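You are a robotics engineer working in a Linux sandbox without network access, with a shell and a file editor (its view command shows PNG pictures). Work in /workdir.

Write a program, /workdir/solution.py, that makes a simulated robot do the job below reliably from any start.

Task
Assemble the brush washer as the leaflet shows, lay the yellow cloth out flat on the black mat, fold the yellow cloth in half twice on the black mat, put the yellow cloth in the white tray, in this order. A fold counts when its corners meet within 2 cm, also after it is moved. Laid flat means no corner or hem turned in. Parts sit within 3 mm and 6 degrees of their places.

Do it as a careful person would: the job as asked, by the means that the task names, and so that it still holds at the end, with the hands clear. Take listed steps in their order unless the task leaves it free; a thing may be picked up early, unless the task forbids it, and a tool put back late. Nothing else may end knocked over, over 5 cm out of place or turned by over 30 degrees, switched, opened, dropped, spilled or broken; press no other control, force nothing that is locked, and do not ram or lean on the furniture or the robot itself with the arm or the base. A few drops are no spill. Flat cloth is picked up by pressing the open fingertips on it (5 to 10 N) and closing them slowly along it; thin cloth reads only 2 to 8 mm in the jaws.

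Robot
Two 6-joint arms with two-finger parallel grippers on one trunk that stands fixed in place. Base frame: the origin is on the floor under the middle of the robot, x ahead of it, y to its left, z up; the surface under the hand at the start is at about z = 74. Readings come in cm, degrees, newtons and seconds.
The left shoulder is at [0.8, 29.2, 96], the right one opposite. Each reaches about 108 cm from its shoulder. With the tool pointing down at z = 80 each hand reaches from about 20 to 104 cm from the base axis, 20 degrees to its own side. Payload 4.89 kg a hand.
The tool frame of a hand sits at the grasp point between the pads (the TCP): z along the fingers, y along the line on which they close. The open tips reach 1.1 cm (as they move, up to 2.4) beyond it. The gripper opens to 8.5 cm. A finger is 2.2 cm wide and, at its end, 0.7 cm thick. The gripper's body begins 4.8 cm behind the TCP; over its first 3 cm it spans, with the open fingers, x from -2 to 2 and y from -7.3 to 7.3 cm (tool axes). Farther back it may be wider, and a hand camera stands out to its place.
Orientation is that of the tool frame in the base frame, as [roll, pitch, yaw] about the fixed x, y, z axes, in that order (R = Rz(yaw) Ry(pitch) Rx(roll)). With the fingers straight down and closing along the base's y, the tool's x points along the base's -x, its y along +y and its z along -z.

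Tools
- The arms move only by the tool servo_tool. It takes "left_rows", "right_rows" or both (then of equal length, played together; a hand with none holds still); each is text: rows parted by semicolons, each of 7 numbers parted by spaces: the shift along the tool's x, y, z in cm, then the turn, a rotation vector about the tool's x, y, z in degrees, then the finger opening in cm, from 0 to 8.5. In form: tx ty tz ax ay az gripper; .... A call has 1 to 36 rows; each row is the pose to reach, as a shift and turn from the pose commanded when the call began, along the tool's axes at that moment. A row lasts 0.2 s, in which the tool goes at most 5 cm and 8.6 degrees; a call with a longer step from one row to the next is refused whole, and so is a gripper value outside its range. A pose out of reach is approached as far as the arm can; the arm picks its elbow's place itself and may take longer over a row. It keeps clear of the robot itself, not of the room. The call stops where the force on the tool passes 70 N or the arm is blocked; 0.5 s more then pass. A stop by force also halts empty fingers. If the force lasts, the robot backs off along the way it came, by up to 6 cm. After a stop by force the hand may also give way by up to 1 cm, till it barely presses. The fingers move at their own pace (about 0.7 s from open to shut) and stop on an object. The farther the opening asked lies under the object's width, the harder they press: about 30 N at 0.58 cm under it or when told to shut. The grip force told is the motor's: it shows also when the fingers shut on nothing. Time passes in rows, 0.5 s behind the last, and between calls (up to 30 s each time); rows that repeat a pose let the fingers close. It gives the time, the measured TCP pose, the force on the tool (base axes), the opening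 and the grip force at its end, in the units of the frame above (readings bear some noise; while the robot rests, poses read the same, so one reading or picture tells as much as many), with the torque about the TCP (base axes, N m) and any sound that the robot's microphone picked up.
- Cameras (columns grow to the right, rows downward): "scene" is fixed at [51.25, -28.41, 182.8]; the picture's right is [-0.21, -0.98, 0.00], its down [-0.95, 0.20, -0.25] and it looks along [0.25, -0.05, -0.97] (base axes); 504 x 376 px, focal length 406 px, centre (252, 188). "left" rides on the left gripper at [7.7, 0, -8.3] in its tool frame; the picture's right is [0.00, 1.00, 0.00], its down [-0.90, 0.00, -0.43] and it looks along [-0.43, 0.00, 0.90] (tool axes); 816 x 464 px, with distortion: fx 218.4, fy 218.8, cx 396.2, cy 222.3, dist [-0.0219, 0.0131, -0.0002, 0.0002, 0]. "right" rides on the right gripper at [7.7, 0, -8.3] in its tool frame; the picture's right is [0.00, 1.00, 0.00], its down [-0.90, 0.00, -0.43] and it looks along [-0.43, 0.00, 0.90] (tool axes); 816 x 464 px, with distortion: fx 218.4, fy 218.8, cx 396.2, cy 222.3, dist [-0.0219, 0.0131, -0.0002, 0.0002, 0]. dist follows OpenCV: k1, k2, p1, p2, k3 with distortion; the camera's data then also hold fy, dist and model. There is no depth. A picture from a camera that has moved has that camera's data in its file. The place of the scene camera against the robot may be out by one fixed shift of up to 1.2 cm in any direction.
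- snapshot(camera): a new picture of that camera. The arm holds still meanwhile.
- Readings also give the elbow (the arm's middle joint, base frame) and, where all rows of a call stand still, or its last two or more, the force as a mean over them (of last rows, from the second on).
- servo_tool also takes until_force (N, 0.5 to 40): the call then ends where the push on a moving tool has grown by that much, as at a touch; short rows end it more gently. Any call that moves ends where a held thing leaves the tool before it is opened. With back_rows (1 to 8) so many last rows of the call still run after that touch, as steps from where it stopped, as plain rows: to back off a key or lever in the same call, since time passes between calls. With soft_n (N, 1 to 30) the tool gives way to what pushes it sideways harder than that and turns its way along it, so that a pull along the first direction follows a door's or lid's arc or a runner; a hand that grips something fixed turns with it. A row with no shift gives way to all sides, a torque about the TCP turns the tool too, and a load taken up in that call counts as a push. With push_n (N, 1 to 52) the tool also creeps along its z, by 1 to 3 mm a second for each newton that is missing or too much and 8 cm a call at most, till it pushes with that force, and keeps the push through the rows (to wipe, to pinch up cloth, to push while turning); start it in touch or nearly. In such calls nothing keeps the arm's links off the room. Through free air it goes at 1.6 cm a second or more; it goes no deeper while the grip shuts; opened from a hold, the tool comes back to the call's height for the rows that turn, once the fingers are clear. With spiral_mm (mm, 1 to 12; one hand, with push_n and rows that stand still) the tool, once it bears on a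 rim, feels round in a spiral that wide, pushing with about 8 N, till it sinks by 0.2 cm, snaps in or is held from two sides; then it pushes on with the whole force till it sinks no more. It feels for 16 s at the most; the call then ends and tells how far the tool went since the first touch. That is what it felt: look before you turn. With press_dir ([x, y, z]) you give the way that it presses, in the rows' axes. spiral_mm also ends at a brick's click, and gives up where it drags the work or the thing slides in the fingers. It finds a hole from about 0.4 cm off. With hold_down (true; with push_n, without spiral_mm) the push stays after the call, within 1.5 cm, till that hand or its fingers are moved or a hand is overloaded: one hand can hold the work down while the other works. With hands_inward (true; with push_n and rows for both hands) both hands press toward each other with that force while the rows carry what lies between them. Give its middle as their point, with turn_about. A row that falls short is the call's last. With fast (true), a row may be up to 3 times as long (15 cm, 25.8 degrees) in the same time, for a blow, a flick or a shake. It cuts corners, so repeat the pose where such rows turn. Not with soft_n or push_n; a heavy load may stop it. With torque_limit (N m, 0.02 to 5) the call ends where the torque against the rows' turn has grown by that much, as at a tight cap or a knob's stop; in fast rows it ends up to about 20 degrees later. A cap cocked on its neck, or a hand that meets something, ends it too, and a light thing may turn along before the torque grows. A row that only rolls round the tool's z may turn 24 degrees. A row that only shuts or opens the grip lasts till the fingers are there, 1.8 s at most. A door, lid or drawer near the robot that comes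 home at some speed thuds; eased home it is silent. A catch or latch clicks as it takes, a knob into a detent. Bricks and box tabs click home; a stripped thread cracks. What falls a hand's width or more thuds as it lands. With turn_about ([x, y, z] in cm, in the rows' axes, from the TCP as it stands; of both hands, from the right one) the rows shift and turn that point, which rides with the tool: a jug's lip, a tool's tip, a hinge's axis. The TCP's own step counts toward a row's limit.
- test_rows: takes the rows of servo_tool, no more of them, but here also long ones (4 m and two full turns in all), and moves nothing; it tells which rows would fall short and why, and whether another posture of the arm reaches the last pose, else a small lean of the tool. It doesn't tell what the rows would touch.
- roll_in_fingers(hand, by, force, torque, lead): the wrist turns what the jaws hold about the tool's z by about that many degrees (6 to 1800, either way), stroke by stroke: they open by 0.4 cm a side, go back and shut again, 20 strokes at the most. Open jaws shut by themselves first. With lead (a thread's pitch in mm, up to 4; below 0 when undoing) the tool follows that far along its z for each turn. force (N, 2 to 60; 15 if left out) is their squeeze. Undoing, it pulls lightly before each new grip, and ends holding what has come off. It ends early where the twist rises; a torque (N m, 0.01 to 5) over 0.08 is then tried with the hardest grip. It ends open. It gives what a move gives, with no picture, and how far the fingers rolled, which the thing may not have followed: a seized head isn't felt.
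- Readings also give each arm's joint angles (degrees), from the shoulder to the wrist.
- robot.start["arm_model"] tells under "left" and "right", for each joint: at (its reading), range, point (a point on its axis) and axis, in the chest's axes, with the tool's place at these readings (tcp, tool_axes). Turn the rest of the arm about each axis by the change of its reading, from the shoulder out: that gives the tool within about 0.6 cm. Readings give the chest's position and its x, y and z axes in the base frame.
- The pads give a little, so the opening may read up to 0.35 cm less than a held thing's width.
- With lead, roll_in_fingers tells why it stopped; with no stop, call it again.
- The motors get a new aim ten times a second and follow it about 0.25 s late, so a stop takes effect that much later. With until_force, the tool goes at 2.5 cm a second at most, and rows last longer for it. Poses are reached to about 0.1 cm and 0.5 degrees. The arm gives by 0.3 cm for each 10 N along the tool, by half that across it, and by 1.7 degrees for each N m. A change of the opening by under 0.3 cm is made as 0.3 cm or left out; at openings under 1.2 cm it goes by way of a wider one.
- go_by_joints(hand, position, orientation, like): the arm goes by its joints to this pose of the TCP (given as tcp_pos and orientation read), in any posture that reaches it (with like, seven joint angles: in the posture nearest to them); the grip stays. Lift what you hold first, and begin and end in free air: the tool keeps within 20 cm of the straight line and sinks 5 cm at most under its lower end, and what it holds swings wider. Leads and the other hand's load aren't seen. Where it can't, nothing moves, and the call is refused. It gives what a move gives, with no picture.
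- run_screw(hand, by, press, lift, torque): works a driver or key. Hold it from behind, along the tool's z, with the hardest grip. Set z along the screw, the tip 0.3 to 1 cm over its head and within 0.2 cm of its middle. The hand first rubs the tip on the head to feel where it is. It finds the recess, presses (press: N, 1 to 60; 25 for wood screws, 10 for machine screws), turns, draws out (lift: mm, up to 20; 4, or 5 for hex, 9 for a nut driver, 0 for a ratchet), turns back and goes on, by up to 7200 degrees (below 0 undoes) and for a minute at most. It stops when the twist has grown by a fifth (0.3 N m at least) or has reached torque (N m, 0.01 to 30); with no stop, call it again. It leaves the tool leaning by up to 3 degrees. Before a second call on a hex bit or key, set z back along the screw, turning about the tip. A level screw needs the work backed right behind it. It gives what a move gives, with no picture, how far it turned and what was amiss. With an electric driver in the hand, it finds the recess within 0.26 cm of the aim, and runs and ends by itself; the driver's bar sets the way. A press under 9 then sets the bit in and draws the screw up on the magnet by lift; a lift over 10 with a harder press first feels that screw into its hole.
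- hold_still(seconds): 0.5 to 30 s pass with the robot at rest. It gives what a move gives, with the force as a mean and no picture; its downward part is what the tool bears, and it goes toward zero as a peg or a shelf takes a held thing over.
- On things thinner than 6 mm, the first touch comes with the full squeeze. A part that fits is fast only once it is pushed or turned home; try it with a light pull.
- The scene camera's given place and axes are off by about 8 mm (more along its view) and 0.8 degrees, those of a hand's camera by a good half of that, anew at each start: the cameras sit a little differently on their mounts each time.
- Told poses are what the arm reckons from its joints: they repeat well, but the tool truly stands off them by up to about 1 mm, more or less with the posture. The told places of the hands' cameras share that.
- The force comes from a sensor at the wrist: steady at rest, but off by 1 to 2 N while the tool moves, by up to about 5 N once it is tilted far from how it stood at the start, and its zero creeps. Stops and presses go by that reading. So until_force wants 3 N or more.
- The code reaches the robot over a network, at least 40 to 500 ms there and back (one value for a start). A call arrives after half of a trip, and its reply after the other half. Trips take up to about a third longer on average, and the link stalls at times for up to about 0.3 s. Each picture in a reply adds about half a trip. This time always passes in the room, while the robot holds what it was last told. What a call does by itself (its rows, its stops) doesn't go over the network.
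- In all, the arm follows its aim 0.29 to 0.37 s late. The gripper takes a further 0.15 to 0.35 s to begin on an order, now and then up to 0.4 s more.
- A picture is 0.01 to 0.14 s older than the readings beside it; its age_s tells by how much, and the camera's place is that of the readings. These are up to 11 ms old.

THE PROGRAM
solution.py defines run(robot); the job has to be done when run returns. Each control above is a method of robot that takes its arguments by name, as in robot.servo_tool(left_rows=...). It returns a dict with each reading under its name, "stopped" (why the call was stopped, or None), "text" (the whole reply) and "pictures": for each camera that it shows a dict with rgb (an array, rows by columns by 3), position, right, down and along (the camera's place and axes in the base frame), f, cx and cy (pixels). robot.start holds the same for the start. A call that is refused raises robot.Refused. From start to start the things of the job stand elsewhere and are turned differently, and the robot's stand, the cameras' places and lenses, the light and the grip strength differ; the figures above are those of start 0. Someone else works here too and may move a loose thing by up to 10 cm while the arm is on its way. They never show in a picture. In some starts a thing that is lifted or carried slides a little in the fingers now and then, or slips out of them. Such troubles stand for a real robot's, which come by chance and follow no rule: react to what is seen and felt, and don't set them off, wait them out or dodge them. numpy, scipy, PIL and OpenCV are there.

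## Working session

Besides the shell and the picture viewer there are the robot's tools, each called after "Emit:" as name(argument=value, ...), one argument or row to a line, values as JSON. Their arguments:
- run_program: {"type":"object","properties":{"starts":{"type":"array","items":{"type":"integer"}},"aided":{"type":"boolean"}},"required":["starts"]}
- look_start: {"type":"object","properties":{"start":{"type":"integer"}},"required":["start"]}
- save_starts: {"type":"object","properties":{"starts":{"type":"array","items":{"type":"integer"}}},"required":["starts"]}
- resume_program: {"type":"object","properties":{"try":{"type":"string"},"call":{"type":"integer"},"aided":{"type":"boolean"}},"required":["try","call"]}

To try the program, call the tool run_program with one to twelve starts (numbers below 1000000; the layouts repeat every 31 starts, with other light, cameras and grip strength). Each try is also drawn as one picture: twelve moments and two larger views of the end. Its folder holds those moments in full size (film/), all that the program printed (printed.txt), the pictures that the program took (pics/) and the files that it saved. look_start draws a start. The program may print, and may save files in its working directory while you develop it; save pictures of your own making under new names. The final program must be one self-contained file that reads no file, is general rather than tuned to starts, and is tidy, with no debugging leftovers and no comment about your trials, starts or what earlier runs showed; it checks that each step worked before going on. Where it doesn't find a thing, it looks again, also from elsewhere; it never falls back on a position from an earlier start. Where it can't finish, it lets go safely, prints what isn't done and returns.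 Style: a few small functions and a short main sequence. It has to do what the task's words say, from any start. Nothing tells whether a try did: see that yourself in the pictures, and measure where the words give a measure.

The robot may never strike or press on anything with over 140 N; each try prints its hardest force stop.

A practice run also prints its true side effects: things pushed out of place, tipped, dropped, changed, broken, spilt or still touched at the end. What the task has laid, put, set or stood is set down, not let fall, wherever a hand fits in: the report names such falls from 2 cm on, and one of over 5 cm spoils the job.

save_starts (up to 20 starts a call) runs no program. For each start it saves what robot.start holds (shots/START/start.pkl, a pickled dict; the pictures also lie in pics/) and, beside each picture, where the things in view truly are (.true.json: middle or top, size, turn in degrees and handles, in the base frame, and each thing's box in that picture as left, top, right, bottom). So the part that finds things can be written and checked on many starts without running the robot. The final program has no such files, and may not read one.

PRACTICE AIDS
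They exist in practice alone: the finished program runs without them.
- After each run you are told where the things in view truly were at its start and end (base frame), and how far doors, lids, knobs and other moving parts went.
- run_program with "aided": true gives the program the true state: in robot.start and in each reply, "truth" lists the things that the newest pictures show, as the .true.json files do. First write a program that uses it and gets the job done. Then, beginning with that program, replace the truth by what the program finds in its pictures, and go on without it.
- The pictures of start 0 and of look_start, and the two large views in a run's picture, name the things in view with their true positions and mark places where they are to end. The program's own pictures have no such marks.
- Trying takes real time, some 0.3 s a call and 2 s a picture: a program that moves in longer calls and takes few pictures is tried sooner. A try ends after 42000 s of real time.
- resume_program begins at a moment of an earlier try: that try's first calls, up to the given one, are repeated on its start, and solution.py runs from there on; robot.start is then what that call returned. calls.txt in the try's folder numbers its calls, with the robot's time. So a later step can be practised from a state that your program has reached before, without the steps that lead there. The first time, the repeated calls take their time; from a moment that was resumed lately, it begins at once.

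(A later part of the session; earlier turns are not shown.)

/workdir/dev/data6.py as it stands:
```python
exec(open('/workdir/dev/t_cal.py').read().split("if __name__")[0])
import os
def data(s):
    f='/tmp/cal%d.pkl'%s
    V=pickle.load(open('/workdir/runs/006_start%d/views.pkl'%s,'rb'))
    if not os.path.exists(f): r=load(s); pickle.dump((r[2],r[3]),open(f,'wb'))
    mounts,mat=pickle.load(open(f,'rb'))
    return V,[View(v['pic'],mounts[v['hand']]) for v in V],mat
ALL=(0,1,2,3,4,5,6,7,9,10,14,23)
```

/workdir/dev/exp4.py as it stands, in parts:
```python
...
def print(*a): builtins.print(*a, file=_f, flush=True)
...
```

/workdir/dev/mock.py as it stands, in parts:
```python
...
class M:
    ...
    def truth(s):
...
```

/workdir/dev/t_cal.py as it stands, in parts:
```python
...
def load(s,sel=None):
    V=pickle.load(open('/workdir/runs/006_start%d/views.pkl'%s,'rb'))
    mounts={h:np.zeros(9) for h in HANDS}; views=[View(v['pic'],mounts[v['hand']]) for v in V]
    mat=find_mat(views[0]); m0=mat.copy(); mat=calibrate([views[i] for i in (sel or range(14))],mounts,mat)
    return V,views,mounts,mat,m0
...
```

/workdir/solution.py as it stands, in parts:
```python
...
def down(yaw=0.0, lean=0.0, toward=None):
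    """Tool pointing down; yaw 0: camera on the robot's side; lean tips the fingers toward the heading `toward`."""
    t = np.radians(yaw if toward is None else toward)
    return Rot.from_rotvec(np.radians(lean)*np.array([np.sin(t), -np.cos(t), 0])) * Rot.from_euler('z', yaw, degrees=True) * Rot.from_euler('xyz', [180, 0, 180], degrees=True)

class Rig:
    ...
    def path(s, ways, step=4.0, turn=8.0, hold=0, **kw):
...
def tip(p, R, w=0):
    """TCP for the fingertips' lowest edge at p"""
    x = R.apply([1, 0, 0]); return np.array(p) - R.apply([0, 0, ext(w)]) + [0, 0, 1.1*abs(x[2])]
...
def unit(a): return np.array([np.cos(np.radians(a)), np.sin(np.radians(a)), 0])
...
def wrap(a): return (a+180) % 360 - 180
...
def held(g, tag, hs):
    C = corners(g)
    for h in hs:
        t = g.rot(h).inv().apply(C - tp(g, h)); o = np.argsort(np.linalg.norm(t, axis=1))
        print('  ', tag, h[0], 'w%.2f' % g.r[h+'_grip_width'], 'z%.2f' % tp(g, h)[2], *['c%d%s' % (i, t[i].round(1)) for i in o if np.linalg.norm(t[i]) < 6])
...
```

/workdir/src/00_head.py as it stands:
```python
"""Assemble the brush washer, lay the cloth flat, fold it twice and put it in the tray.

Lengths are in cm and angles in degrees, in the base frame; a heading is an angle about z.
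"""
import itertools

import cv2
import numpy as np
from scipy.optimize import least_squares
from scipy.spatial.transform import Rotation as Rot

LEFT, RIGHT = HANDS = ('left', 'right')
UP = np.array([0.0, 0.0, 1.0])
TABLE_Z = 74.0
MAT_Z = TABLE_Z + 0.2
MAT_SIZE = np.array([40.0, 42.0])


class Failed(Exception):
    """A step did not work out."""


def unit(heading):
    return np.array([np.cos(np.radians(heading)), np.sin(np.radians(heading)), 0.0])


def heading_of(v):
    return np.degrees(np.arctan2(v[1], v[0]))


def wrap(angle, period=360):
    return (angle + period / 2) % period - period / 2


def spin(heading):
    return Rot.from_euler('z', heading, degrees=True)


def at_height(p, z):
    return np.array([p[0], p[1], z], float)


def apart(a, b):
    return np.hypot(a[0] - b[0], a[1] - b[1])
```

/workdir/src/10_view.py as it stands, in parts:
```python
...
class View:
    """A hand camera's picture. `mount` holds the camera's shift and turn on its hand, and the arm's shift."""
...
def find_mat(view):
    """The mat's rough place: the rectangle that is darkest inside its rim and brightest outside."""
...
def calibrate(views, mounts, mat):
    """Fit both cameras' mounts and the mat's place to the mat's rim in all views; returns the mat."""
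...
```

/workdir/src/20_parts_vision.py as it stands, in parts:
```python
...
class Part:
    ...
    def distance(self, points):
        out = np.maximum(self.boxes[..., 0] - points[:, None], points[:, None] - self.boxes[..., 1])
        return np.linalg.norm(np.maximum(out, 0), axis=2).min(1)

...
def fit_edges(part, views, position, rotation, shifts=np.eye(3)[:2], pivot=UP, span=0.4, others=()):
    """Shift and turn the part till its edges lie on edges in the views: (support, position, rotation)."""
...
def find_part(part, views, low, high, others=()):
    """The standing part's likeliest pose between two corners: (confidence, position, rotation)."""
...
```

```bash
cd /workdir && cat runs/00[789]*/log.txt | grep -i '^stopped' | sed -E 's/[0-9.]+/N/g' | sort | uniq -c | sort -rn | cut -c1-260 | head; python3 - <<'E'
import json,glob
for s in range(31):
    T={}
    for f in glob.glob('shots/%d/pics/*.true.json'%s):
        for t in json.load(open(f))['things']: T.setdefault(t['name'],t)
    g=lambda n: ('(%3.0f,%3.0f,%4.0f)'%(*(T[n].get('centre') or T[n]['top'])[:2],T[n].get('yaw',0)) if n in T else '      -       ')
    print('%2d'%s,*[g(n) for n in ('brush washer base','rinsing tank','scrubbing plate','notched brush rest','black mat','white tray')])
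E
grep -h -E 'FOLD|FINAL' runs/009*/log.txt | cut -c1-150
```

```text
     58 stopped stopped in row N (right hand): the force on the tool changed by as much as was asked; the commanded pose now lies on the row's line, as far along as the tool got
     17 stopped stopped in row N (left hand): the arm was blocked (hand on the other arm); the commanded pose is now the measured one
     12 stopped stopped in row N (left hand): the held thing left the tool; the commanded pose is now the measured one
     10 stopped stopped in row N (right hand): the arm was blocked (forearm on the other arm); the commanded pose is now the measured one
      7 stopped stopped in row N (right hand): the arm was blocked; the commanded pose is now the measured one
      5 stopped stopped in row N (right hand): the arm was blocked (forearm on something outside); the commanded pose is now the measured one
      3 stopped stopped in row N (right hand): the held thing left the tool; the commanded pose is now the measured one
      2 stopped stopped in row N (left hand): the arm was blocked (arm near the other arm); the commanded pose is now the measured one
      1 stopped stopped in row N (left hand): the arm was blocked; the commanded pose is now the measured one
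 0 ( 79,  7,  68) ( 75, -8,-132) ( 91, -5, 149) ( 67, -7, -28) ( 79,-33, -90) ( 79,-69, -78)
 1 ( 82,-10,-105) ( 84, 10,   6) ( 72, -5, 167) ( 62, -3, -53) ( 79,-33, -90) ( 79,-70, -86)
 2 ( 77, -1,  80) ( 97,  5,-111) ( 90, -4,-139) ( 63,  2, 159) ( 79,-33, -90) ( 81,-69, -96)
 3 ( 79, -4, 172) ( 78,  7,  46) ( 96, -2,-111) ( 64, -6,  18) ( 79,-33, -90) ( 77,-70, -90)
 4 ( 96, -5,  36) ( 74, -1,  67) ( 90,  7,-108) ( 62,  4, 134) ( 79,-33, -90) ( 81,-68, -83)
 5 ( 76,  0, -98) ( 90, -6, 172) ( 86,  2,  32) ( 67, -9,  32) ( 79,-33, -90) ( 70,-70, -90)
 6 ( 79,  5,  57) ( 73,-10,-130) ( 66,  0, -42) ( 95, -1,  25) ( 79,-33, -90) ( 78,-70, -84)
 7 ( 70,  6, -58) ( 72, -8,  53) ( 83, 10,-110) ( 93, 10, 156) ( 79,-33, -90) ( 84,-69, -96)
 8 ( 91,  7,  47) ( 85, -5, 118) ( 71,  8,  12) ( 72, -7,  98) ( 79,-33, -90) ( 79,-68, -88)
 9 ( 77, -4, -89) ( 91,  6,-158) ( 73, 11,  62) ( 66, -4,   7) ( 79,-33, -90) ( 79,-67, -91)
10 ( 66, -6,  90) ( 83, -2,-106) ( 95,  5, -68) ( 76,  8,  83) ( 79,-33, -90) ( 82,-68, -87)
11 ( 72,  1, -94) ( 91,  9, 119) ( 81, 10, 174) ( 80, -6,-148) ( 79,-33, -90) ( 84,-70, -81)
12 ( 94,  2,  41) ( 91,-10,  65) ( 76,  1,-109) ( 70, -8,-113) ( 79,-33, -90) ( 80,-69, -95)
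13 ( 72,  3, 167) ( 96,  2, -77) ( 80, -6, -69) ( 83,  2, -48) ( 79,-33, -90) ( 73,-68, -82)
14 ( 66, -7, 150) ( 89, -8,-153) ( 81,-14, 180) ( 91,  0, 134) ( 79,-38, -90) ( 72,-73, -90)
15 ( 71, -3,-158) ( 88, -7,  53) ( 96, -4, 108) ( 81, 11,  72) ( 79,-33, -90) ( 73,-70, -83)
16 ( 78,  2, -96) ( 90,  0, 101) ( 92, 12, 172) ( 70, -8,  37) ( 79,-33, -90) ( 76,-68, -82)
17 ( 78, -4, -87) ( 90, -3, -85) ( 73,  8, 179) ( 92, 12,-137) ( 79,-33, -90) ( 71,-70, -83)
18 ( 86,  7,-153) ( 72, -4,-163) ( 88, -7,-150) ( 81, -4,  16) ( 79,-33, -90) ( 82,-68, -87)
19 ( 82,  3,-115) ( 67, -6,  -5) ( 94,  2,  64) ( 75, -8,  20) ( 79,-38, -90) ( 74,-73, -89)
20 ( 67, -9, -75) ( 65,  5,-132) ( 95, -1,  76) ( 86,  5, 149) ( 79,-33, -90) ( 81,-67, -92)
21 ( 81, -3, -48) ( 76, 11,-136) ( 96,  4, 142) ( 68,  6,  63) ( 79,-33, -90) ( 80,-69, -76)
22 ( 83, -1,-155) ( 86,-13, -91) ( 70,  1,  19) ( 94,-13, 176) ( 79,-38, -90) ( 84,-75, -86)
23 ( 77, -3,  18) ( 79, 10, 110) ( 89,  8, -94) ( 65, -7,  98) ( 84,-33, -90) ( 83,-69, -75)
24 ( 63, -8,-179) ( 79, -2, -82) ( 70, 11, 108) ( 69,  0,  97) ( 79,-33, -90) ( 82,-70, -83)
25 ( 93,  1, -14) ( 80, -8,-124) ( 76,  4, 176) ( 63, 10,-126) ( 79,-33, -90) ( 79,-70, -93)
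26 ( 75,  0, -65) ( 92,-10,-173) ( 85, -5,-164) ( 96, 10,-121) ( 79,-33, -90) ( 73,-70, -88)
27 ( 77, -4, -87) ( 86, 11,  82) ( 68, -4, -58) ( 88, -3, -26) ( 79,-33, -90) ( 83,-68, -87)
28 ( 77, -8,-106) ( 67, 10, -83) ( 84,  4,   8) ( 60, -2,-125) ( 79,-33, -90) ( 78,-69,-103)
29 ( 85,  6, -83) ( 76, -1,  15) ( 96,-10, -36) ( 85, -7, -80) ( 79,-33, -90) ( 84,-70, -93)
30 ( 78, -7, -92) ( 98,  2,  46) ( 76,  4, -57) ( 90,-10,  21) ( 79,-38, -90) ( 77,-74,-104)
FOLD1 err [ 1.4 -0.7  0.1] [-1.5 -0.4  1.5]
FOLD1 err [ 0.6 -1.1  1.3] [0.6 0.5 0.8]
FOLD2 spread 7.8 [[-3.1, -1.8, -2.2], [2.7, 2.9, 0.1], [0.8, -0.9, 0.3], [-0.3, -0.1, 1.8]]
FINAL spread 12.4 [[-6.3, 5.1, 0.6], [1.0, -1.0, -1.8], [3.2, -2.8, -0.2], [2.0, -1.2, 1.3]]
FOLD1 err [ 1.2 -1.1  1.6] [-0.1 -0.8  0.9]
FOLD2 spread 3.2 [[-1.0, 0.1, -0.8], [-0.1, 0.2, -0.8], [0.1, 0.7, 2.0], [1.2, -1.1, -0.5]]
FINAL spread 2.4 [[-0.6, -0.1, -0.6], [0.1, 0.3, -0.6], [-0.1, 0.8, 1.4], [0.6, -0.9, -0.3]]
FOLD1 err [ 1.1 -0.5  0.7] [0.2 0.7 1.3]
FOLD2 spread 5.0 [[-0.5, -1.2, 0.3], [0.0, 0.6, 1.6], [-0.4, -1.2, -2.9], [0.8, 1.7, 1.0]]
FINAL spread 5.4 [[0.0, 0.3, 0.4], [1.0, 0.5, 1.1], [-1.9, 2.0, -0.8], [0.8, -2.7, -0.6]]
FOLD1 err [ 0.7 -0.4  1.1] [-0.5 -0.5  1. ]
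FOLD1 err [ 1.7 -0.6  1.7] [-0.4 -0.8  0.4]
FOLD2 spread 2.7 [[0.7, 0.8, 0.0], [0.3, 0.5, 1.1], [0.1, -0.1, -0.6], [-1.1, -1.1, -0.6]]
FINAL spread 16.1 [[8.6, 2.9, -0.1], [2.3, 3.3, 0.8], [-5.2, -1.9, -0.4], [-5.8, -4.4, -0.5]]
FOLD1 err [ 1.5 -1.6  0.2] [1.5 0.9 1.2]
FOLD2 spread 9.9 [[-4.0, -2.6, -0.0], [4.0, 3.0, 0.8], [-0.5, -0.8, -0.6], [0.5, 0.5, -0.1]]
FINAL spread 15.6 [[-6.1, 4.1, -0.6], [4.4, -7.4, -0.4], [1.7, 0.6, 1.5], [-0.1, 2.7, -0.6]]
```

```bash
cd /workdir && cat dev/t_cal.py dev/t_parts.py dev/cam.py | cut -c1-220; head -c 1500 runs/009_start5/calls.txt; python3 - <<'E'
import pickle,numpy as np
V=pickle.load(open('runs/006_start0/views.pkl','rb'))
for v in V: print(v['hand'],np.round(v['pic']['position'],0),np.round(v['pic']['along'],2))
E
```

```text
import sys,pickle,glob,time,numpy as np
exec(open('/workdir/src/00_head.py').read()+open('/workdir/src/10_view.py').read()+open('/workdir/src/20_parts_vision.py').read())
np.set_printoptions(precision=2,suppress=True,linewidth=200)
def load(s,sel=None):
    V=pickle.load(open('/workdir/runs/006_start%d/views.pkl'%s,'rb'))
    mounts={h:np.zeros(9) for h in HANDS}; views=[View(v['pic'],mounts[v['hand']]) for v in V]
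    mat=find_mat(views[0]); m0=mat.copy(); mat=calibrate([views[i] for i in (sel or range(14))],mounts,mat)
    return V,views,mounts,mat,m0
if __name__=='__main__':
  for s in (0,1,2,3,4,5,6,7,9,10,14,23):
    t=time.time(); V,views,mounts,mat,m0=load(s); tr=[t_ for t_ in V[0]['truth'] if t_['name']=='black mat'][0]
    res=[]
    for v in views:
        g,uv,n=rim_pixels(v,mat,3); e=((v.pixels(mat_rim(mat,v.eye)[0][g])-uv)*n).sum(1); res.append(np.median(abs(e)) if len(e) else 0)
    m2=load(s,[0,1,2,3,7,8,9,13])[2]
    print(s,m0,mat,tr['top'][:2],'L',mounts[LEFT],'R',mounts[RIGHT],'res %.2f %.2f'%(np.mean(res),max(res)),'%.1fs'%(time.time()-t)); print('    sub diff',m2[LEFT]-mounts[LEFT],m2[RIGHT]-mounts[RIGHT])
exec(open('/workdir/dev/data6.py').read())
N={'base':'brush washer base','tank':'rinsing tank','plate':'scrubbing plate','rest':'notched brush rest'}
sel=eval(sys.argv[1])
for s in ALL:
    V,views,mat=data(s); out='%2d'%s; t0=time.time()
    oth=[]
    for part in (TANK,REST,BASE,PLATE):
        t=[t for i in sel for t in V[i]['truth'] if t['name']==N[part.name]]
        if not t: out+=' | none'; continue
        t=t[-1]; vs=[views[i] for i in sel]
        sup,q,R=find_part(part,vs,(58,-17),(100,16),oth)
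        if q is None: out+=' | lost'; continue
        b=heading_of(R.apply([1,0,0]))
        if sup>0.55: oth.append((part,q,R))
        out+=' | %s %.2f %5.2f %5.2f %4.1f'%(part.name[0],sup,*(q-t['centre'])[:2],wrap(b-t['yaw'],part.symmetry))
    print(out,'%.1fs'%(time.time()-t0))
import numpy as np, cv2
def project(c,P):
    d=np.asarray(P,float)-c['position']
    z=d@np.array(c['along']); x=d@np.array(c['right'])/z; y=d@np.array(c['down'])/z
    if 'dist' in c:
        k1,k2,p1,p2,k3=c['dist']; r2=x*x+y*y; k=1+k1*r2+k2*r2*r2+k3*r2**3
        x,y=x*k+2*p1*x*y+p2*(r2+2*x*x), y*k+p1*(r2+2*y*y)+2*p2*x*y
    return np.stack([c['f']*x+c['cx'], c.get('fy',c['f'])*y+c['cy']],-1)
def top(c,x0,x1,y0,y1,z,res):
    X,Y=np.meshgrid(np.arange(x1,x0,-res),np.arange(y1,y0,-res),indexing='ij')
    uv=project(c,np.stack([X,Y,X*0+z],-1)).astype(np.float32)
    return cv2.remap(c['rgb'],uv[...,0],uv[...,1],cv2.INTER_CUBIC)
1 3.3 s servo_tool
2 3.8 s snapshot
3 6.1 s servo_tool
4 8.2 s servo_tool
5 8.6 s snapshot
6 13.4 s servo_tool
7 14.8 s servo_tool
8 18.3 s servo_tool
9 19.8 s servo_tool
10 20.2 s snapshot
11 20.9 s snapshot
12 22.9 s servo_tool
13 24.7 s servo_tool
14 26.1 s servo_tool
15 29.6 s servo_tool
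16 31.1 s servo_tool
17 31.5 s snapshot
18 33.6 s servo_tool
19 35.5 s servo_tool
20 37.0 s servo_tool
21 40.0 s servo_tool
22 41.4 s servo_tool
23 41.8 s snapshot
24 45.3 s servo_tool
25 50.4 s servo_tool
26 58.7 s servo_tool
27 59.2 s snapshot
28 59.8 s snapshot
29 62.1 s servo_tool
30 63.9 s servo_tool
31 64.4 s snapshot
32 65.0 s snapshot
33 66.8 s servo_tool
34 69.8 s servo_tool
35 70.3 s snapshot
36 75.6 s servo_tool
37 77.0 s servo_tool
38 79.2 s servo_tool
39 80.9 s servo_tool
40 82.5 s servo_tool
41 82.9 s snapshot
42 83.6 s snapshot
43 85.7 s servo_tool
44 86.8 s servo_tool
45 88.3 s servo_tool
46 90.2 s servo_tool
47 92.2 s servo_tool
48 92.6 s snapshot
49 94.7 s servo_tool
50 96.0 s servo_tool
51 97.2 s servo_tool
52 99.0 s servo_tool
53 100.2 s servo_tool
54 101.4 s servo_tool
55 101.9 s snapshot
56 104.0 s servo_tool
57 106.1 s servo_tool
58 107.3 s servo_tool
59 112.2 s servo_tool
60 112.6 s snapshot
61 117.5 s servo_tool
62 118.9 s servo_tool
63 120.8 s servo_tool
64 122.5 s servo_tool
65 124.1 s servo_tool
66 124.6 s snapshot
67 125.2 s snapshot
68 127.0 s servo_tool
69 128.2 s servo_tool
70 129.7 s servo_tool
71 131.4 s servo_tool
72 133.1 s servo_tool
73 134.7 s servo_tright [ 71. -33. 110.] [ 0.43 -0.   -0.9 ]
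right [ 71. -30. 103.] [ 0.1  -0.57 -0.81]
right [ 79. -36. 103.] [ 0.1   0.57 -0.81]
right [ 83. -27. 108.] [-0.38  0.21 -0.9 ]
right [ 83. -11.  98.] [ 0.22  0.37 -0.9 ]
right [71. -9. 96.] [ 0.    0.43 -0.9 ]
right [62. -3. 97.] [ 0.58 -0.01 -0.82]
left [ 68.  -1. 109.] [ 0.37 -0.44 -0.82]
left [ 70.  -4. 101.] [-0.19 -0.55 -0.82]
left [ 78.  -3. 106.] [-0.42 -0.07 -0.9 ]
left [ 78.  -7. 105.] [-0.4   0.15 -0.9 ]
left [ 78.  -7. 105.] [-0.4   0.15 -0.9 ]
left [72. 13. 96.] [ 0.07 -0.43 -0.9 ]
left [ 55. -13.  97.] [ 0.72  0.   -0.7 ]
left [ 85. -10.  94.] [ 0.44  0.24 -0.87]
left [71. -0. 95.] [-0.2  -0.38 -0.9 ]
left [69. -2. 95.] [ 0.32 -0.29 -0.9 ]
left [82. 14. 95.] [-0.16 -0.4  -0.9 ]
```

```bash
cd /workdir && cat > src/15_rig.py <<'E'


# ---------------------------------------------------------------- moving the hands

SHOULDER = {LEFT: np.array([6.0, 42.0, 96.0]), RIGHT: np.array([6.0, -42.0, 96.0])}
FINGER = 2.37
FULL_STRETCH, FULL_ROLL = 80.0, 170.0
FREE_Z = TABLE_Z + 12


def tilt(lean):
    return Rot.from_rotvec([lean[1], -lean[0], 0], degrees=True)


class Pose:
    """A hand's pose: where its shut fingertips are, the heading of its camera's side, and its opening.

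    `lean` is a level vector, in degrees, toward which the fingers are tipped from straight down.
    """

    def __init__(self, tip, heading, lean=(0, 0, 0), opening=0.0):
        self.tip, self.heading, self.lean, self.opening = np.array(tip, float), heading, np.array(lean, float), opening
        self.rotation = tilt(self.lean) * Rot.from_euler('xz', [180, heading], degrees=True)
        x, _, z = self.rotation.as_matrix().T
        self.tcp = self.tip - FINGER * z + 1.1 * abs(x[2]) * UP

    @staticmethod
    def of(tcp, rotation, opening):
        x, _, z = rotation.as_matrix().T
        lean = np.degrees(np.arccos(np.clip(-z[2], -1, 1))) * unit(heading_of(z))
        return Pose(tcp + FINGER * z - 1.1 * abs(x[2]) * UP, heading_of(tilt(lean).inv().apply(x)), lean, opening)

    def but(self, **changes):
        return Pose(**{**{k: getattr(self, k) for k in ('tip', 'heading', 'lean', 'opening')}, **changes})

    def moved(self, shift):
        return self.but(tip=self.tip + shift)

    def toward(self, goal, share):
        mixed = (getattr(self, k) * (1 - share) + getattr(goal, k) * share for k in ('tip', 'heading', 'lean'))
        return Pose(*mixed, goal.opening)


def arm_at(hand, pose):
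    """How far the arm is stretched, how far its wrist is rolled, and the camera's heading with no roll."""
    x, _, z = pose.rotation.as_matrix().T
    wrist = pose.tcp - 24.2 * z - SHOULDER[hand]
    swing = heading_of(wrist) + np.degrees(np.arcsin(13.4 / np.hypot(*wrist[:2]))) * (1 if hand == LEFT else -1)
    link = np.cross(z, unit(swing + 90))
    link /= np.linalg.norm(link)
    forearm = wrist - 10 * link
    return np.hypot(forearm @ unit(swing), forearm[2]), heading_of([-x @ link, np.cross(link, x) @ z]), swing + 180


def reaches(hand, pose):
    stretch, roll, _ = arm_at(hand, pose)
    return stretch < FULL_STRETCH and abs(roll) < FULL_ROLL


def suited(hand, pose):
    """The pose leaned outward as far as the reach asks, with its heading counted as the wrist rolls."""
    for extra in range(50):
        leaned = pose.but(lean=pose.lean + extra * unit(heading_of(pose.tip - SHOULDER[hand])))
        stretch, roll, home = arm_at(hand, leaned)
        if stretch < FULL_STRETCH + 0.6:
            return leaned.but(heading=home + roll + wrap(pose.heading - home - roll))
    raise Failed(f'the {hand} hand cannot reach {pose.tip.round()}')


def other(hand):
    return LEFT if hand == RIGHT else RIGHT


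class Rig:
    """The robot, with its latest readings and what is known about its cameras."""

    def __init__(self, robot):
        self.robot, self.readings = robot, robot.start
        self.mounts = {hand: np.zeros(9) for hand in HANDS}
        self.opening = {hand: float(np.clip(self.width(hand), 0, 8.5)) for hand in HANDS}

    def width(self, hand):
        return self.readings[hand + '_grip_width']

    def pose(self, hand):
        rotation = Rot.from_euler('xyz', self.readings[hand + '_orientation'], degrees=True)
        return Pose.of(self.readings[hand + '_tcp_pos'] + self.mounts[hand][6:], rotation, self.opening[hand])

    def look(self, hand):
        return View(self.robot.snapshot(camera=hand)['pictures'][hand], self.mounts[hand])

    def play(self, rows, **options):
        """One call through a list of poses for each hand; returns why it was stopped, if it was."""
        for hand, poses in rows.items():
            now = self.pose(hand)
            back = now.rotation.inv()
            numbers = [(*back.apply(p.tcp - now.tcp), *(back * p.rotation).as_rotvec(degrees=True), p.opening)
                       for p in poses]
            options[hand + '_rows'] = ';'.join(' '.join(f'{n:.3f}' for n in row) for row in numbers)
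        try:
            self.readings = self.robot.servo_tool(**options)
        except self.robot.Refused as refusal:
            raise Failed(f'a move was refused: {refusal}')
        self.opening.update({hand: poses[-1].opening for hand, poses in rows.items()})
        return self.readings['stopped']

    def go(self, *ways, step=4.5, settle=0, **options):
        """Go through the ways, each a pose for every hand that moves; returns whether an awaited touch came."""
        last = {hand: suited(hand, self.pose(hand)) for hand in ways[0]}
        rows = []
        for way in ways:
            goal = {hand: suited(hand, way[hand]) for hand in last}
            turn = max(abs(goal[h].heading - last[h].heading) + np.linalg.norm(goal[h].lean - last[h].lean) for h in last)
            shift = max(np.linalg.norm(goal[h].tip - last[h].tip) for h in last)
            count = int(max(turn / 8, shift / step)) + 1
            rows += [{h: last[h].toward(goal[h], (k + 1) / count) for h in last} for k in range(count)]
            last = goal
        rows += [last] * settle
        for part in (rows[k:k + 36] for k in range(0, len(rows), 36)):
            stopped = self.play({hand: [row[hand] for row in part] for hand in last}, **options)
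            if stopped and 'as much as was asked' in stopped:
                return True
            if stopped or max(np.linalg.norm(self.pose(h).tip - part[-1][h].tip) for h in last) > 1.5:
                raise Failed(stopped or 'a hand fell short of its pose')
        return False

    def travel(self, goals):
        """Rise, cross over above everything on the table, and come to rest at the goals."""
        now = {hand: self.pose(hand) for hand in goals}
        high = [{h: pose.but(tip=at_height(pose.tip, max(pose.tip[2], FREE_Z))) for h, pose in way.items()}
                for way in (now, goals)]
        self.go(*high, goals, settle=2)

    def look_from(self, hand, tip, heading, lean=(0, 0, 0)):
        self.travel({hand: Pose(tip, heading, lean, 8.5), other(hand): PARKED[other(hand)]})
        return self.look(hand)

    def set_opening(self, hand, opening):
        self.play({hand: [self.pose(hand).but(opening=opening)] * 2})


PARKED = {LEFT: Pose((52, 38, 98), 160, opening=8.5), RIGHT: Pose((60, -55, 98), 190, opening=8.5)}


def survey(rig):
    """Find the mat and set both cameras against it; returns the mat and the views of the parts beside it."""
    for place in ((79, -33, 100), (72, -20, 108), (72, -48, 108)):
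        views = [rig.look_from(RIGHT, place, 180)]
        mat = find_mat(views[0])
        if mat is not None:
            break
    else:
        raise Failed('the black mat was not found')
    stops = [(RIGHT, -6, -6, 18, 100), (RIGHT, -4, 8, 23, 310), (RIGHT, -8, 26, 13, 190), (RIGHT, -8, 30, 15, 270),
             (RIGHT, 7, 30, 17, 250), (LEFT, 6, 34, 16, 90), (LEFT, -9, 34, 15, 90), (LEFT, -10, 28, 21, 20),
             (LEFT, -10, 20, 13, 110), (LEFT, -8, 26, 24, 190)]
    views += [rig.look_from(hand, (mat[0] + x, mat[1] + y, TABLE_Z + z), heading) for hand, x, y, z, heading in stops]
    return calibrate(views, rig.mounts, mat), views[4:8]
E
cat > src/30_assembly.py <<'E'


# ---------------------------------------------------------------- assembling the washer

SEATS = {TANK: ((-2.0, 0, 1.0), 1.2), PLATE: ((-2.0, 0, 1.3), 4.1), REST: ((3.33, 0, 1.0), 1.2)}
GRIPS = {BASE: [((0, 0, -0.2), 0, 6.8), ((3.1, 0, 1.1), 90, 4.8)],
         TANK: [((0, 0, 1.7), 0, 5.4), ((0, 0, 1.7), 90, 5.4)],
         PLATE: [((0, 0, 3.6), 90, 0.45), ((0, 0, 3.6), 0, 1.6)],
         REST: [((0, 0, 1.9), 90, 1.4), ((0, 0, 1.6), 0, 5.4)]}
SURE = 0.56


def hand_balls(pose):
    """Centres and radii of balls that fill the fingers (the first twelve), the gripper's body and the camera."""
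    half, sides = pose.opening / 2, (-1, 1)
    end = FINGER - 0.018 * pose.opening ** 2
    balls = [(0.75 * x, y * (half + 0.35), end - z, 0.35) for x in sides for y in sides for z in (0.35, 1.7, 3.2)]
    balls += [(0, y * (half + 1.2), end - 5, 1.3) for y in sides] + [(0, y * (half / 2 + 3.2), -6.8, 2) for y in sides]
    balls = np.array(balls + [(0, 0, -6.8, 2), (0, 0, -12, 4.2), (7.7, 0, -9.3, 2.8)])
    return pose.tcp + pose.rotation.apply(balls[:, :3]), balls[:, 3]


def gap(points, radii, things):
    return min([(part.distance(r.inv().apply(points - p)) - radii).min() for part, p, r in things], default=9)


def outline(part, position, rotation):
    return position + rotation.apply(part.edges)


def carrying(thing, pose, goal):
    """The pose in which a hand that has the thing at `pose` has it at the goal."""
    turn = goal[2] * thing[2].inv()
    return Pose.of(goal[1] + turn.apply(pose.tcp - thing[1]), turn * pose.rotation, pose.opening)


def carried(thing, pose, then):
    """Where a thing held at `pose` is once the hand is at `then`."""
    turn = then.rotation * pose.rotation.inv()
    return thing[0], then.tcp + turn.apply(thing[1] - pose.tcp), turn * thing[2]


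class Washer:
    """The washer's parts, each as (part, position, rotation), and the steps that put them together."""

    def __init__(self, rig, mat, views):
        self.rig, self.mat, self.things, self.seated = rig, mat, {}, []
        self.low, self.high = mat[:2] + (-26, 10), mat[:2] + (21.5, 54)
        for part in (TANK, REST, BASE, PLATE):
            self.sight(part, views, self.low, self.high)

    def besides(self, part):
        return [thing for thing in self.things.values() if thing[0] is not part]

    def sight(self, part, views, low, high):
        confidence, position, rotation = find_part(part, views, low, high, self.besides(part))
        if confidence > SURE:
            self.things[part] = (part, position, rotation)
        return confidence > SURE

    def views_of(self, place, height=13):
        hand = LEFT if place[1] > self.mat[1] + 33 else RIGHT
        place = np.minimum(at_height(place, TABLE_Z + height), (self.mat[0] + 10, 99, 199))
        return [self.rig.look_from(hand, place, heading) for heading in ((70, 200) if hand == LEFT else (150, 280))]

    def search(self, part):
        """Look for a loose part, first where it was seen last and then all over the table."""
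        places = [self.things.pop(part)[1][:2]] if part in self.things else []
        for place in places + [self.mat[:2] + offset for offset in ((-10, 32), (8, 32), (-10, 20), (8, 20), (0, 44))]:
            if self.sight(part, self.views_of(place), np.maximum(place - 15, self.low), np.minimum(place + 15, self.high)):
                return
        raise Failed(f'the {part.name} was not found')

    def seats(self, part):
        _, position, rotation = self.things[BASE]
        return [(part, position + rotation.apply(SEATS[part][0]), rotation * spin(turn))
                for turn in range(0, 360, part.symmetry)]

    def free_spots(self, part):
        """Free places on the table, in easy reach and out of the way of the work on the mat."""
        spots = [(part, at_height(self.mat[:2] + (x, y), TABLE_Z), spin(turn))
                 for x in range(-14, 8, 3) for y in (37, 41) for turn in (0, 90, 180, 270)]
        return sorted(spots, key=lambda s: abs(s[1][0] - self.mat[0] + 9) / 20
                      - min(gap(outline(*s), 0, self.besides(part)), 4))[:8]

    def trouble(self, hand, pose, part, place):
        """How awkward a pose is for a hand that has the part at a place."""
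        if not (reaches(hand, pose) and reaches(hand, pose.moved(8 * UP))):
            return np.inf
        points, radii = hand_balls(pose)
        room = min(gap(points, radii, self.besides(part)), (points[12:, 2] - radii[12:]).min() - TABLE_Z - 1)
        behind = (points[:, 0] + radii).max() - max(self.high[0] - 3, place[0] + 3)
        return np.linalg.norm(pose.lean) / 10 + 10 * max(0.7 - room, 0) ** 2 + 30 * (room < 0) + max(behind, 0)

    def plan(self, part, goals):
        """The handiest way to take the part to one of the goals: (hand, grasp, width, goal)."""
        thing, best = self.things[part], (25, None)
        for rank, (point, turn, width) in enumerate(GRIPS[part]):
            for hand, side, lean in itertools.product(HANDS, (0, 180), range(-40, 41, 4)):
                heading = heading_of(thing[2].apply(unit(turn + side)))
                grasp = Pose(thing[1] + thing[2].apply(point) + unit(heading) * np.radians(lean), heading,
                             lean * unit(heading), min(width + 2, 8.5))
                cost = rank + self.trouble(hand, grasp, part, thing[1]) + arm_at(hand, grasp)[0] / 100
                for goal in goals if cost < best[0] else ():
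                    release = carrying(thing, grasp, goal).but(opening=width + 0.8)
                    total = cost + self.trouble(hand, release, part, goal[1]) + (goal[2] * thing[2].inv()).magnitude() / 5
                    if total < best[0]:
                        best = (total, (hand, grasp, width, goal))
        if best[1] is None:
            raise Failed(f'no hand can get at the {part.name}')
        return best[1]

    def pick(self, part, hand, grasp, width):
        """Look once more from just above, then grip the part; returns it as it is held."""
        rig, before = self.rig, self.things[part]
        rig.travel({hand: grasp.but(tip=at_height(grasp.tip, TABLE_Z + 7.5)), other(hand): PARKED[other(hand)]})
        if not self.sight(part, [rig.look(hand)], before[1][:2] - 1, before[1][:2] + 1):
            raise Failed(f'the {part.name} has moved')
        turn = wrap(heading_of((self.things[part][2] * before[2].inv()).apply(unit(0))), part.symmetry)
        thing = self.things[part] = (part, self.things[part][1], spin(turn) * before[2])
        grasp = carrying(before, grasp, thing)
        if rig.go({hand: grasp.moved(UP * (rig.pose(hand).tip - grasp.tip))}, {hand: grasp}, until_force=10):
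            raise Failed(f'the fingers met something at the {part.name}')
        rig.set_opening(hand, 0)
        if not -0.45 < rig.width(hand) - width < 0.2 or rig.width(hand) < 0.1:
            raise Failed(f'the {part.name} was not gripped')
        return thing

    def carry(self, hand, thing, goal, height):
        """Carry the thing, as low as the other parts allow, to that height over its goal."""
        start = suited(hand, self.rig.pose(hand))
        end = suited(hand, carrying(thing, start, goal).moved(height * UP))
        for z in np.arange(end.tip[2], end.tip[2] + 9):
            way = [pose.but(tip=at_height(pose.tip, z)) for pose in (start, end)]
            poses = [way[0].toward(way[1], share) for share in np.linspace(0.1, 0.9, 17)]
            if min(min(gap(*hand_balls(pose), self.besides(thing[0])),
                       gap(outline(*carried(thing, start, pose)), 0, self.besides(thing[0]))) for pose in poses) > 0.75:
                break
        self.rig.go(*({hand: pose} for pose in way + [end]), step=3, settle=2)
        return carried(thing, start, self.rig.pose(hand))

    def refit_held(self, hand, thing, view):
        """The held thing's pose as the hand's camera shows it, in case it has slid in the fingers."""
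        x, y, z = self.rig.pose(hand).rotation.as_matrix().T
        support, position, rotation = fit_edges(thing[0], [view], *thing[1:], np.array([x, z]), y, 0.8)
        return support, (thing[0], position, rotation)

    def lower(self, hand, thing, goal, depth):
        """Lower the held thing to its goal, feeling for the hole if it lands on the rim."""
        rig = self.rig
        home = carrying(thing, rig.pose(hand), goal)
        rig.go({hand: home.moved((depth + 0.5) * UP)}, settle=1)
        rig.go({hand: home.moved(-0.4 * UP)}, step=0.3, until_force=6)
        press = dict(press_dir=home.rotation.inv().apply(-UP).round(3).tolist(), push_n=15)
        if depth and rig.pose(hand).tip[2] - home.tip[2] > 0.3:
            rig.play({hand: [rig.pose(hand)] * 3}, spiral_mm=4, **press)
        if depth:
            rig.play({hand: [rig.pose(hand)] * 4}, **press)
        if rig.pose(hand).tip[2] - home.tip[2] > 0.3:
            raise Failed(f'the {thing[0].name} did not go home')

    def let_go(self, hand, width):
        self.rig.set_opening(hand, min(width + 0.8, 8.5))
        pose = self.rig.pose(hand)
        self.rig.go({hand: pose.but(tip=at_height(pose.tip, FREE_Z))}, step=2)

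    def move(self, part, goals, depth):
        hand, grasp, width, goal = self.plan(part, goals)
        thing = self.pick(part, hand, grasp, width)
        thing = self.carry(hand, thing, goal, depth + 1)
        self.refit_held(hand, thing, self.rig.look(hand))
        try:
            self.lower(hand, thing, goal, depth)
        finally:
            self.let_go(hand, width)
        self.things[part] = goal

    def inspect(self):
        """Look at the base and at what is seated in it."""
        views = self.views_of(self.things[BASE][1], 11)
        for part in [BASE] + self.seated:
            support, position, rotation = fit_edges(part, views, *self.things[part][1:], others=self.besides(part))
            self.things[part] = (part, position, rotation)

    def assemble(self):
        for part in PARTS:
            if part not in self.things:
                self.search(part)
        if not (self.things[BASE][1][1] > self.mat[1] + 36 and self.things[BASE][1][0] < self.mat[0] + 6):
            self.move(BASE, self.free_spots(BASE), 0)
        for part in (TANK, PLATE, REST):
            self.inspect()
            self.move(part, self.seats(part), SEATS[part][1])
            self.seated.append(part)
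        self.inspect()
E
cat > dev/spy.py <<'E'


# ======== development harness ========
import builtins, pickle, time, traceback
np.set_printoptions(precision=2, suppress=True, linewidth=220)
_f = open('log.txt', 'w')
def print(*a): builtins.print(*a, file=_f, flush=True)
NAMES = {'base': 'brush washer base', 'tank': 'rinsing tank', 'plate': 'scrubbing plate', 'rest': 'notched brush rest', 'tray': 'white tray', 'cloth': 'yellow cloth'}
class Spy:
    def __init__(s, robot):
        s.robot, s.start, s.Refused, s.k, s.n, s.truth, s.tag, s.t, s.rig = robot, robot.start, robot.Refused, 0, 0, {}, 'start', 0, None; s.take(robot.start); s.n = 0
    def take(s, r):
        s.n += 1; s.t = r.get('time_s', s.t)
        for t in r.get('truth', []):
            if 'centre' in t: s.truth[t['name']] = t
        return r
    def servo_tool(s, **kw):
        r = s.take(s.robot.servo_tool(**kw))
        if 'spiral_mm' in kw: print('   spiral:', r['text'][:0], [l for l in r['text'].split('\n') if 'spiral' in l or 'felt' in l][:2], r['stopped'])
        elif r['stopped'] and 'as was asked' not in r['stopped']: print('   STOP #%d' % s.n, r['stopped'][:110])
        return r
    def snapshot(s, camera):
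        r = s.take(s.robot.snapshot(camera=camera)); pic = r['pictures'][camera]; name = '%03d_%s_%s' % (s.k, s.tag, camera[0]); s.k += 1
        cv2.imwrite(name + '.jpg', pic['rgb'][:, :, ::-1], [cv2.IMWRITE_JPEG_QUALITY, 97]); d = {k: v for k, v in pic.items() if k != 'rgb'}
        d.update(truth=dict(s.truth), cloth=s.truth.get('yellow cloth'), mount=s.rig.mounts[camera].copy(), call=s.n, tip=s.rig.pose(camera).tip, readings={k: v for k, v in s.rig.readings.items() if k.startswith(('left', 'right'))})
        pickle.dump(d, open(name + '.pkl', 'wb')); return r
def err(thing):
    t = SPY.truth.get(NAMES[thing[0].name])
    if not t: return thing[0].name + ' ?'
    c = thing[1] + thing[2].apply([0, 0, thing[0].size[2]/2])
    return '%s%s %.1f t%s' % (thing[0].name, c - t['centre'], wrap(heading_of(thing[2].apply(unit(0))) - t['yaw'], thing[0].symmetry), t['tilt'])
def trace(owner, name, after=None, tag=None):
    f = getattr(owner, name) if owner else globals()[name]
    def g(*a, **k):
        old = SPY.tag; SPY.tag = tag or (name.replace('_', '') if tag is None else old)
        try: r = f(*a, **k)
        except Failed as e: print('#%d t%.0f %s FAILED %s' % (SPY.n, SPY.t, name, str(e)[:120])); raise
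        finally: SPY.tag = old
        if after:
            try: print('#%d t%.0f %s' % (SPY.n, SPY.t, name), after(r, *a))
            except Exception: print('trace error', name, traceback.format_exc()[-200:])
        return r
    setattr(owner, name, g) if owner else globals().__setitem__(name, g)
_init = Rig.__init__
def _rig(s, robot): _init(s, robot); SPY.rig = s
Rig.__init__ = _rig
def fit_report():
    T = SPY.truth; b = T.get(NAMES['base']); out = []
    for part in (TANK, PLATE, REST):
        t = T.get(NAMES[part.name])
        if b and t: out.append('%s%s %.0f t%s' % (part.name, spin(-b['yaw']).apply(np.subtract(t['centre'], b['centre'])) + [0, 0, 1.1 - part.size[2]/2] - SEATS[part][0], wrap(t['yaw'] - b['yaw'], part.symmetry), t['tilt']))
    return ' '.join(out)
E
cat > dev/expA.py <<'E'
trace(None, 'survey', lambda r, rig: (r[0], rig.mounts[LEFT][6:], rig.mounts[RIGHT][6:]))
trace(Washer, '__init__', lambda r, w, *a: ' | '.join(err(t) for t in w.things.values()))
trace(Washer, 'plan', lambda r, w, part, *a: (part.name, r[0], round(r[1].heading), round(np.linalg.norm(r[1].lean)), r[2], r[3][1].round(0)))
trace(Washer, 'pick', lambda r, w, part, hand, *a: (err(r), w.rig.width(hand)))
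trace(Washer, 'move')
trace(Washer, 'search', lambda r, w, part: err(w.things[part]))
trace(Washer, 'refit_held', lambda r, w, hand, thing, v: 'reckoned %s seen %.2f %s tilt %.1f' % (err(thing), r[0], err(r[1]), np.degrees((r[1][2]*thing[2].inv()).magnitude())))
trace(Washer, 'lower', lambda r, w, hand, thing, goal, d: 'goal %s F%s' % (err(goal), w.rig.readings[hand+'_ft_force']))
trace(Washer, 'inspect', lambda r, w: ' | '.join(err(w.things[p]) for p in [BASE] + w.seated))
def run(robot):
    global SPY; SPY = Spy(robot); rig = Rig(SPY)
    try:
        mat, views = survey(rig); Washer(rig, mat, views).assemble()
    except Exception: print('CRASH', traceback.format_exc()[-300:])
    print('FIT', fit_report())
E
cat > dev/mock2.py <<'E'
# kinematic stand-in with the parts' truth as vision: catches typos, reach and roll limits
import sys,os,pickle,json,glob,numpy as np
from scipy.spatial.transform import Rotation as Rot
sys.path.insert(0,'/workdir'); os.makedirs('/tmp/mock',exist_ok=True); os.chdir('/tmp/mock')
import solution as S
class Refused(Exception): pass
class M:
    Refused=Refused
    def __init__(s,k):
        st=s.start=pickle.load(open('/workdir/shots/%s/start.pkl'%k,'rb')); s.T={}
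        for f in glob.glob('/workdir/shots/%s/pics/*.true.json'%k):
            for t in json.load(open(f))['things']: s.T.setdefault(t['name'],t)
        s.p={h:np.array(st[h+'_tcp_pos']) for h in('left','right')}; s.R={h:Rot.from_euler('xyz',st[h+'_orientation'],degrees=True) for h in s.p}; s.w={h:8.5 for h in s.p}; s.t=0; s.roll={}; s.held=0.3
    def rep(s):
        r=dict(time_s=s.t,stopped=None,text='',truth=list(s.T.values()))
        for h in s.p: r.update({h+'_tcp_pos':s.p[h].tolist(),h+'_orientation':s.R[h].as_euler('xyz',degrees=True).tolist(),h+'_grip_width':max(s.w[h],s.held),h+'_ft_force':[0,0,0],h+'_moment':[0,0,0]})
        return r
    def servo_tool(s,**kw):
        for h in s.p:
            if h+'_rows' not in kw: continue
            A=np.array([[float(x) for x in r.split()] for r in kw[h+'_rows'].split(';')]); assert len(A)<=36
            p0,R0=s.p[h],s.R[h]; bad=set()
            for a in A:
                p=p0+R0.apply(a[:3]); R=R0*Rot.from_rotvec(a[3:6],degrees=True); k=3 if kw.get('fast') else 1
                assert np.linalg.norm(p-s.p[h])<=5.001*k and (s.R[h].inv()*R).magnitude()<=np.radians(8.6*k) and 0<=a[6]<=8.5,(h,a)
                e,ro,_=S.arm_at(h,S.Pose.of(p,R,0))
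                if e>81.3: bad.add('stretch')
                if abs(ro)>173 or abs(ro-s.roll.get(h,ro))>90: bad.add('roll')
                s.p[h],s.R[h],s.w[h],s.roll[h]=p,R,a[6],ro
            if bad: S.print('!!',h,bad,s.p[h].round(1),'t',round(s.t))
        s.t+=0.2*len(A)+0.8; return s.rep()
    def snapshot(s,camera): return dict(pictures={camera:s.start['pictures'][camera]})
def setup(k):
    m=M(k); S.Spy.snapshot=lambda s,camera: m.snapshot(camera)
    S.find_mat=lambda v: np.array([*m.T['black mat']['top'][:2],0]); S.calibrate=lambda v,mo,mat: mat
    def fp(part,views,low,high,others=()):
        t=m.T[S.NAMES[part.name]]; return 0.9,S.at_height(t['centre'],74),S.spin(t['yaw'])
    S.find_part=fp; S.fit_edges=lambda part,views,p,r,*a,**k:(0.9,p,r); return m
if __name__=='__main__':
    pick=S.Washer.pick
    for k in sys.argv[1:]:
        m=setup(k)
        def pk(w,part,hand,grasp,width): m.held=width; return pick(w,part,hand,grasp,width)
        S.Washer.pick=pk; S.print('== start',k); S.run(m); S.print('time',round(m.t))
E
cat src/[0-3]*.py dev/spy.py dev/expA.py > solution.py && time python3 dev/mock2.py $(seq 0 30); grep -E '==|plan|!!|CRASH|FAIL|time|Error' /tmp/mock/log.txt | sed -E 's/#[0-9]+ t[0-9]+ plan //; s/array//; s/np.float64//g' | tr -d "'" | tr '\n' ' ' | sed 's/== start/\n/g; s/  */ /g; s/\., 7[45]\.\]))//g' | cut -c1-250
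```

```text
 0 (tank, right, -132, 0, 5.4, ([78., 5 (plate, right, -121, 12, 0.45, ([78., 5 (rest, left, -118, 0, 1.4, ([80., 10 time 138 
 1 (base, right, -105, 0, 6.8, ([71., 8 (tank, left, 6, 0, 5.4, ([71., 10 (plate, right, -103, 0, 0.45, ([71., 10 (rest, right, 37, 0, 1.4, ([71., 5 time 166 
 2 (base, right, 80, 0, 6.8, ([74., 4 (tank, left, 159, 20, 5.4, ([74., 2 (plate, right, -139, 8, 1.6, ([74., 2 (rest, left, -111, 0, 1.4, ([74., 8 time 152 
 3 (base, right, 172, 0, 6.8, ([65., 4 (tank, left, 46, 0, 5.4, ([67., 4 (plate, left, 159, 28, 0.45, ([67., 4 (rest, right, 108, 0, 1.4, ([61., 4 time 151 
 4 (base, right, -144, 20, 6.8, ([77., 8 (tank, right, 67, 0, 5.4, ([75., 8 (plate, left, 162, 4, 0.45, ([75., 8 (rest, left, -136, 0, 1.4, ([80., 8 time 152 
 5 (base, left, -98, 0, 6.8, ([71., 4 (tank, right, 172, 8, 5.4, ([71., 6 (plate, left, -58, 4, 0.45, ([71., 6 (rest, right, 122, 0, 1.4, ([71., 1 time 161 
 6 (tank, right, -130, 0, 5.4, ([78., 3 (plate, left, 48, 0, 0.45, ([78., 3 (rest, right, -155, 20, 5.4, ([81., 7 time 149 
 7 (tank, right, -127, 0, 5.4, ([69., 8 (plate, left, 160, 0, 0.45, ([69., 8 (rest, left, 156, 8, 5.4, ([72., 3 time 133 
 8 (base, left, 47, 12, 6.8, ([83., 8 (tank, right, 118, 4, 5.4, ([83., 6 (plate, left, 102, 0, 0.45, ([83., 6 (rest, left, 8, 0, 1.4, ([83., 12 time 156 
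 9 (base, right, -89, 0, 6.8, ([65., 8 (tank, left, -158, 12, 5.4, ([65., 10 (plate, left, 152, 0, 0.45, ([65., 10 (rest, right, 97, 0, 1.4, ([65., 5 time 152 
 10 (base, right, 90, 0, 6.8, ([65., 4 (tank, right, -106, 0, 5.4, ([65., 2 (plate, left, -158, 24, 0.45, ([65., 2 (rest, left, 173, 0, 1.4, ([65., 8 time 151 
 11 (base, left, -94, 0, 6.8, ([71., 4 (tank, left, 119, 8, 5.4, ([71., 6 (plate, left, -96, 0, 0.45, ([71., 6 (rest, right, -58, 0, 1.4, ([71., 1 time 154 
 12 (base, right, -139, 20, 6.8, ([65., 8 (tank, right, -115, 4, 5.4, ([63., 8 (plate, left, 161, 0, 0.45, ([63., 8 (rest, right, -23, 0, 1.4, ([68., 8 time 156 
 13 (base, left, 167, 0, 6.8, ([71., 4 (tank, right, -167, 28, 5.4, ([73., 4 (plate, right, -159, 0, 0.45, ([73., 4 (rest, left, 42, 0, 1.4, ([67., 4 time 151 
 14 (base, right, 150, 0, 6.8, ([71., -1 (tank, right, -153, 4, 5.4, ([73., -1 (plate, right, -90, 0, 0.45, ([73., -1 (rest, right, -136, 16, 1.4, ([67., -1 time 152 
 15 (base, right, -158, 0, 6.8, ([71., 4 (tank, right, -127, 0, 5.4, ([73., 4 (plate, right, -162, 20, 0.45, ([73., 4 (rest, left, 162, 0, 1.4, ([67., 4 time 151 
 16 (base, left, -96, 0, 6.8, ([71., 8 (tank, right, -169, 12, 5.4, ([71., 10 (plate, left, 172, 8, 1.6, ([71., 10 (rest, right, 127, 0, 1.4, ([71., 5 time 152 
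 17 (base, right, -87, 0, 6.8, ([65., 8 (tank, right, -175, 8, 5.4, ([65., 10 (plate, left, -91, 0, 0.45, ([65., 10 (rest, left, 133, 4, 1.4, ([65., 5 time 156 
 18 (base, left, -153, 0, 6.8, ([71., 8 (tank, right, -163, 0, 5.4, ([73., 8 (plate, right, 120, 0, 0.45, ([73., 8 (rest, right, 106, 0, 1.4, ([67., 8 time 152 
 19 (tank, left, 175, 0, 5.4, ([83., 5 (plate, left, 154, 16, 0.45, ([83., 5 (rest, right, 110, 0, 1.4, ([81., -0 time 132 
 20 (base, right, -75, 0, 6.8, ([77., 8 (tank, left, -132, 0, 5.4, ([77., 10 (plate, left, 166, 24, 0.45, ([77., 10 (rest, left, 59, 0, 1.4, ([77., 5 time 154 
 21 (base, right, -48, 0, 6.8, ([68., 4 (tank, left, -136, 0, 5.4, ([68., 6 (plate, left, 142, 24, 1.6, ([68., 6 (rest, left, 63, 0, 5.4, ([68., 1 time 149 
 22 (tank, right, -91, 0, 5.4, ([85., -0 (plate, left, -71, 4, 0.45, ([85., -0 (rest, right, 176, 8, 5.4, ([80., -2 time 139 
 23 (base, right, -162, 0, 6.8, ([70., 4 (tank, left, 110, 0, 5.4, ([68., 4 (plate, left, 176, 4, 0.45, ([68., 4 (rest, right, -172, 0, 1.4, ([73., 4 time 149 
 24 (base, left, 1, 0, 6.8, ([83., 8 (tank, left, -82, 0, 5.4, ([85., 8 (plate, left, 18, 0, 0.45, ([85., 8 (rest, left, -173, 0, 1.4, ([79., 8 time 159 
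 25 (base, left, 166, 16, 6.8, ([86., 8 (tank, left, -124, 0, 5.4, ([84., 8 (plate, left, -94, 0, 0.45, ([84., 8 (rest, left, -36, 4, 1.4, ([89., 8 time 157 
 26 (base, left, -65, 0, 6.8, ([71., 4 (tank, right, -173, 8, 5.4, ([71., 6 (plate, right, -74, 0, 0.45, ([71., 6 (rest, left, 149, 16, 1.4, ([71., 1 time 159 
 27 (base, right, -87, 0, 6.8, ([74., 8 (tank, left, 82, 0, 5.4, ([74., 10 (plate, right, -148, 0, 0.45, ([74., 10 (rest, right, 64, 4, 1.4, ([74., 5 time 160 
 28 (base, right, -106, 0, 6.8, ([77., 8 (tank, left, -83, 0, 5.4, ([77., 10 (plate, left, 98, 0, 0.45, ([77., 10 (rest, right, 145, 0, 1.4, ([77., 5 time 155 
 29 (base, left, -83, 0, 6.8, ([65., 8 (tank, right, -165, 0, 5.4, ([65., 10 (plate, right, -126, 16, 0.45, ([65., 10 (rest, right, -170, 0, 1.4, ([65., 5 time 157 
 30 (base, right, -92, 0, 6.8, ([65., -1 (tank, right, 46, 32, 5.4, ([65., 1 (plate, left, 33, 0, 0.45, ([65., 1 (rest, right, -159, 4, 5.4, ([65., -4 time 156 
real	0m30.714s
user	0m29.988s
sys	0m0.646s
```

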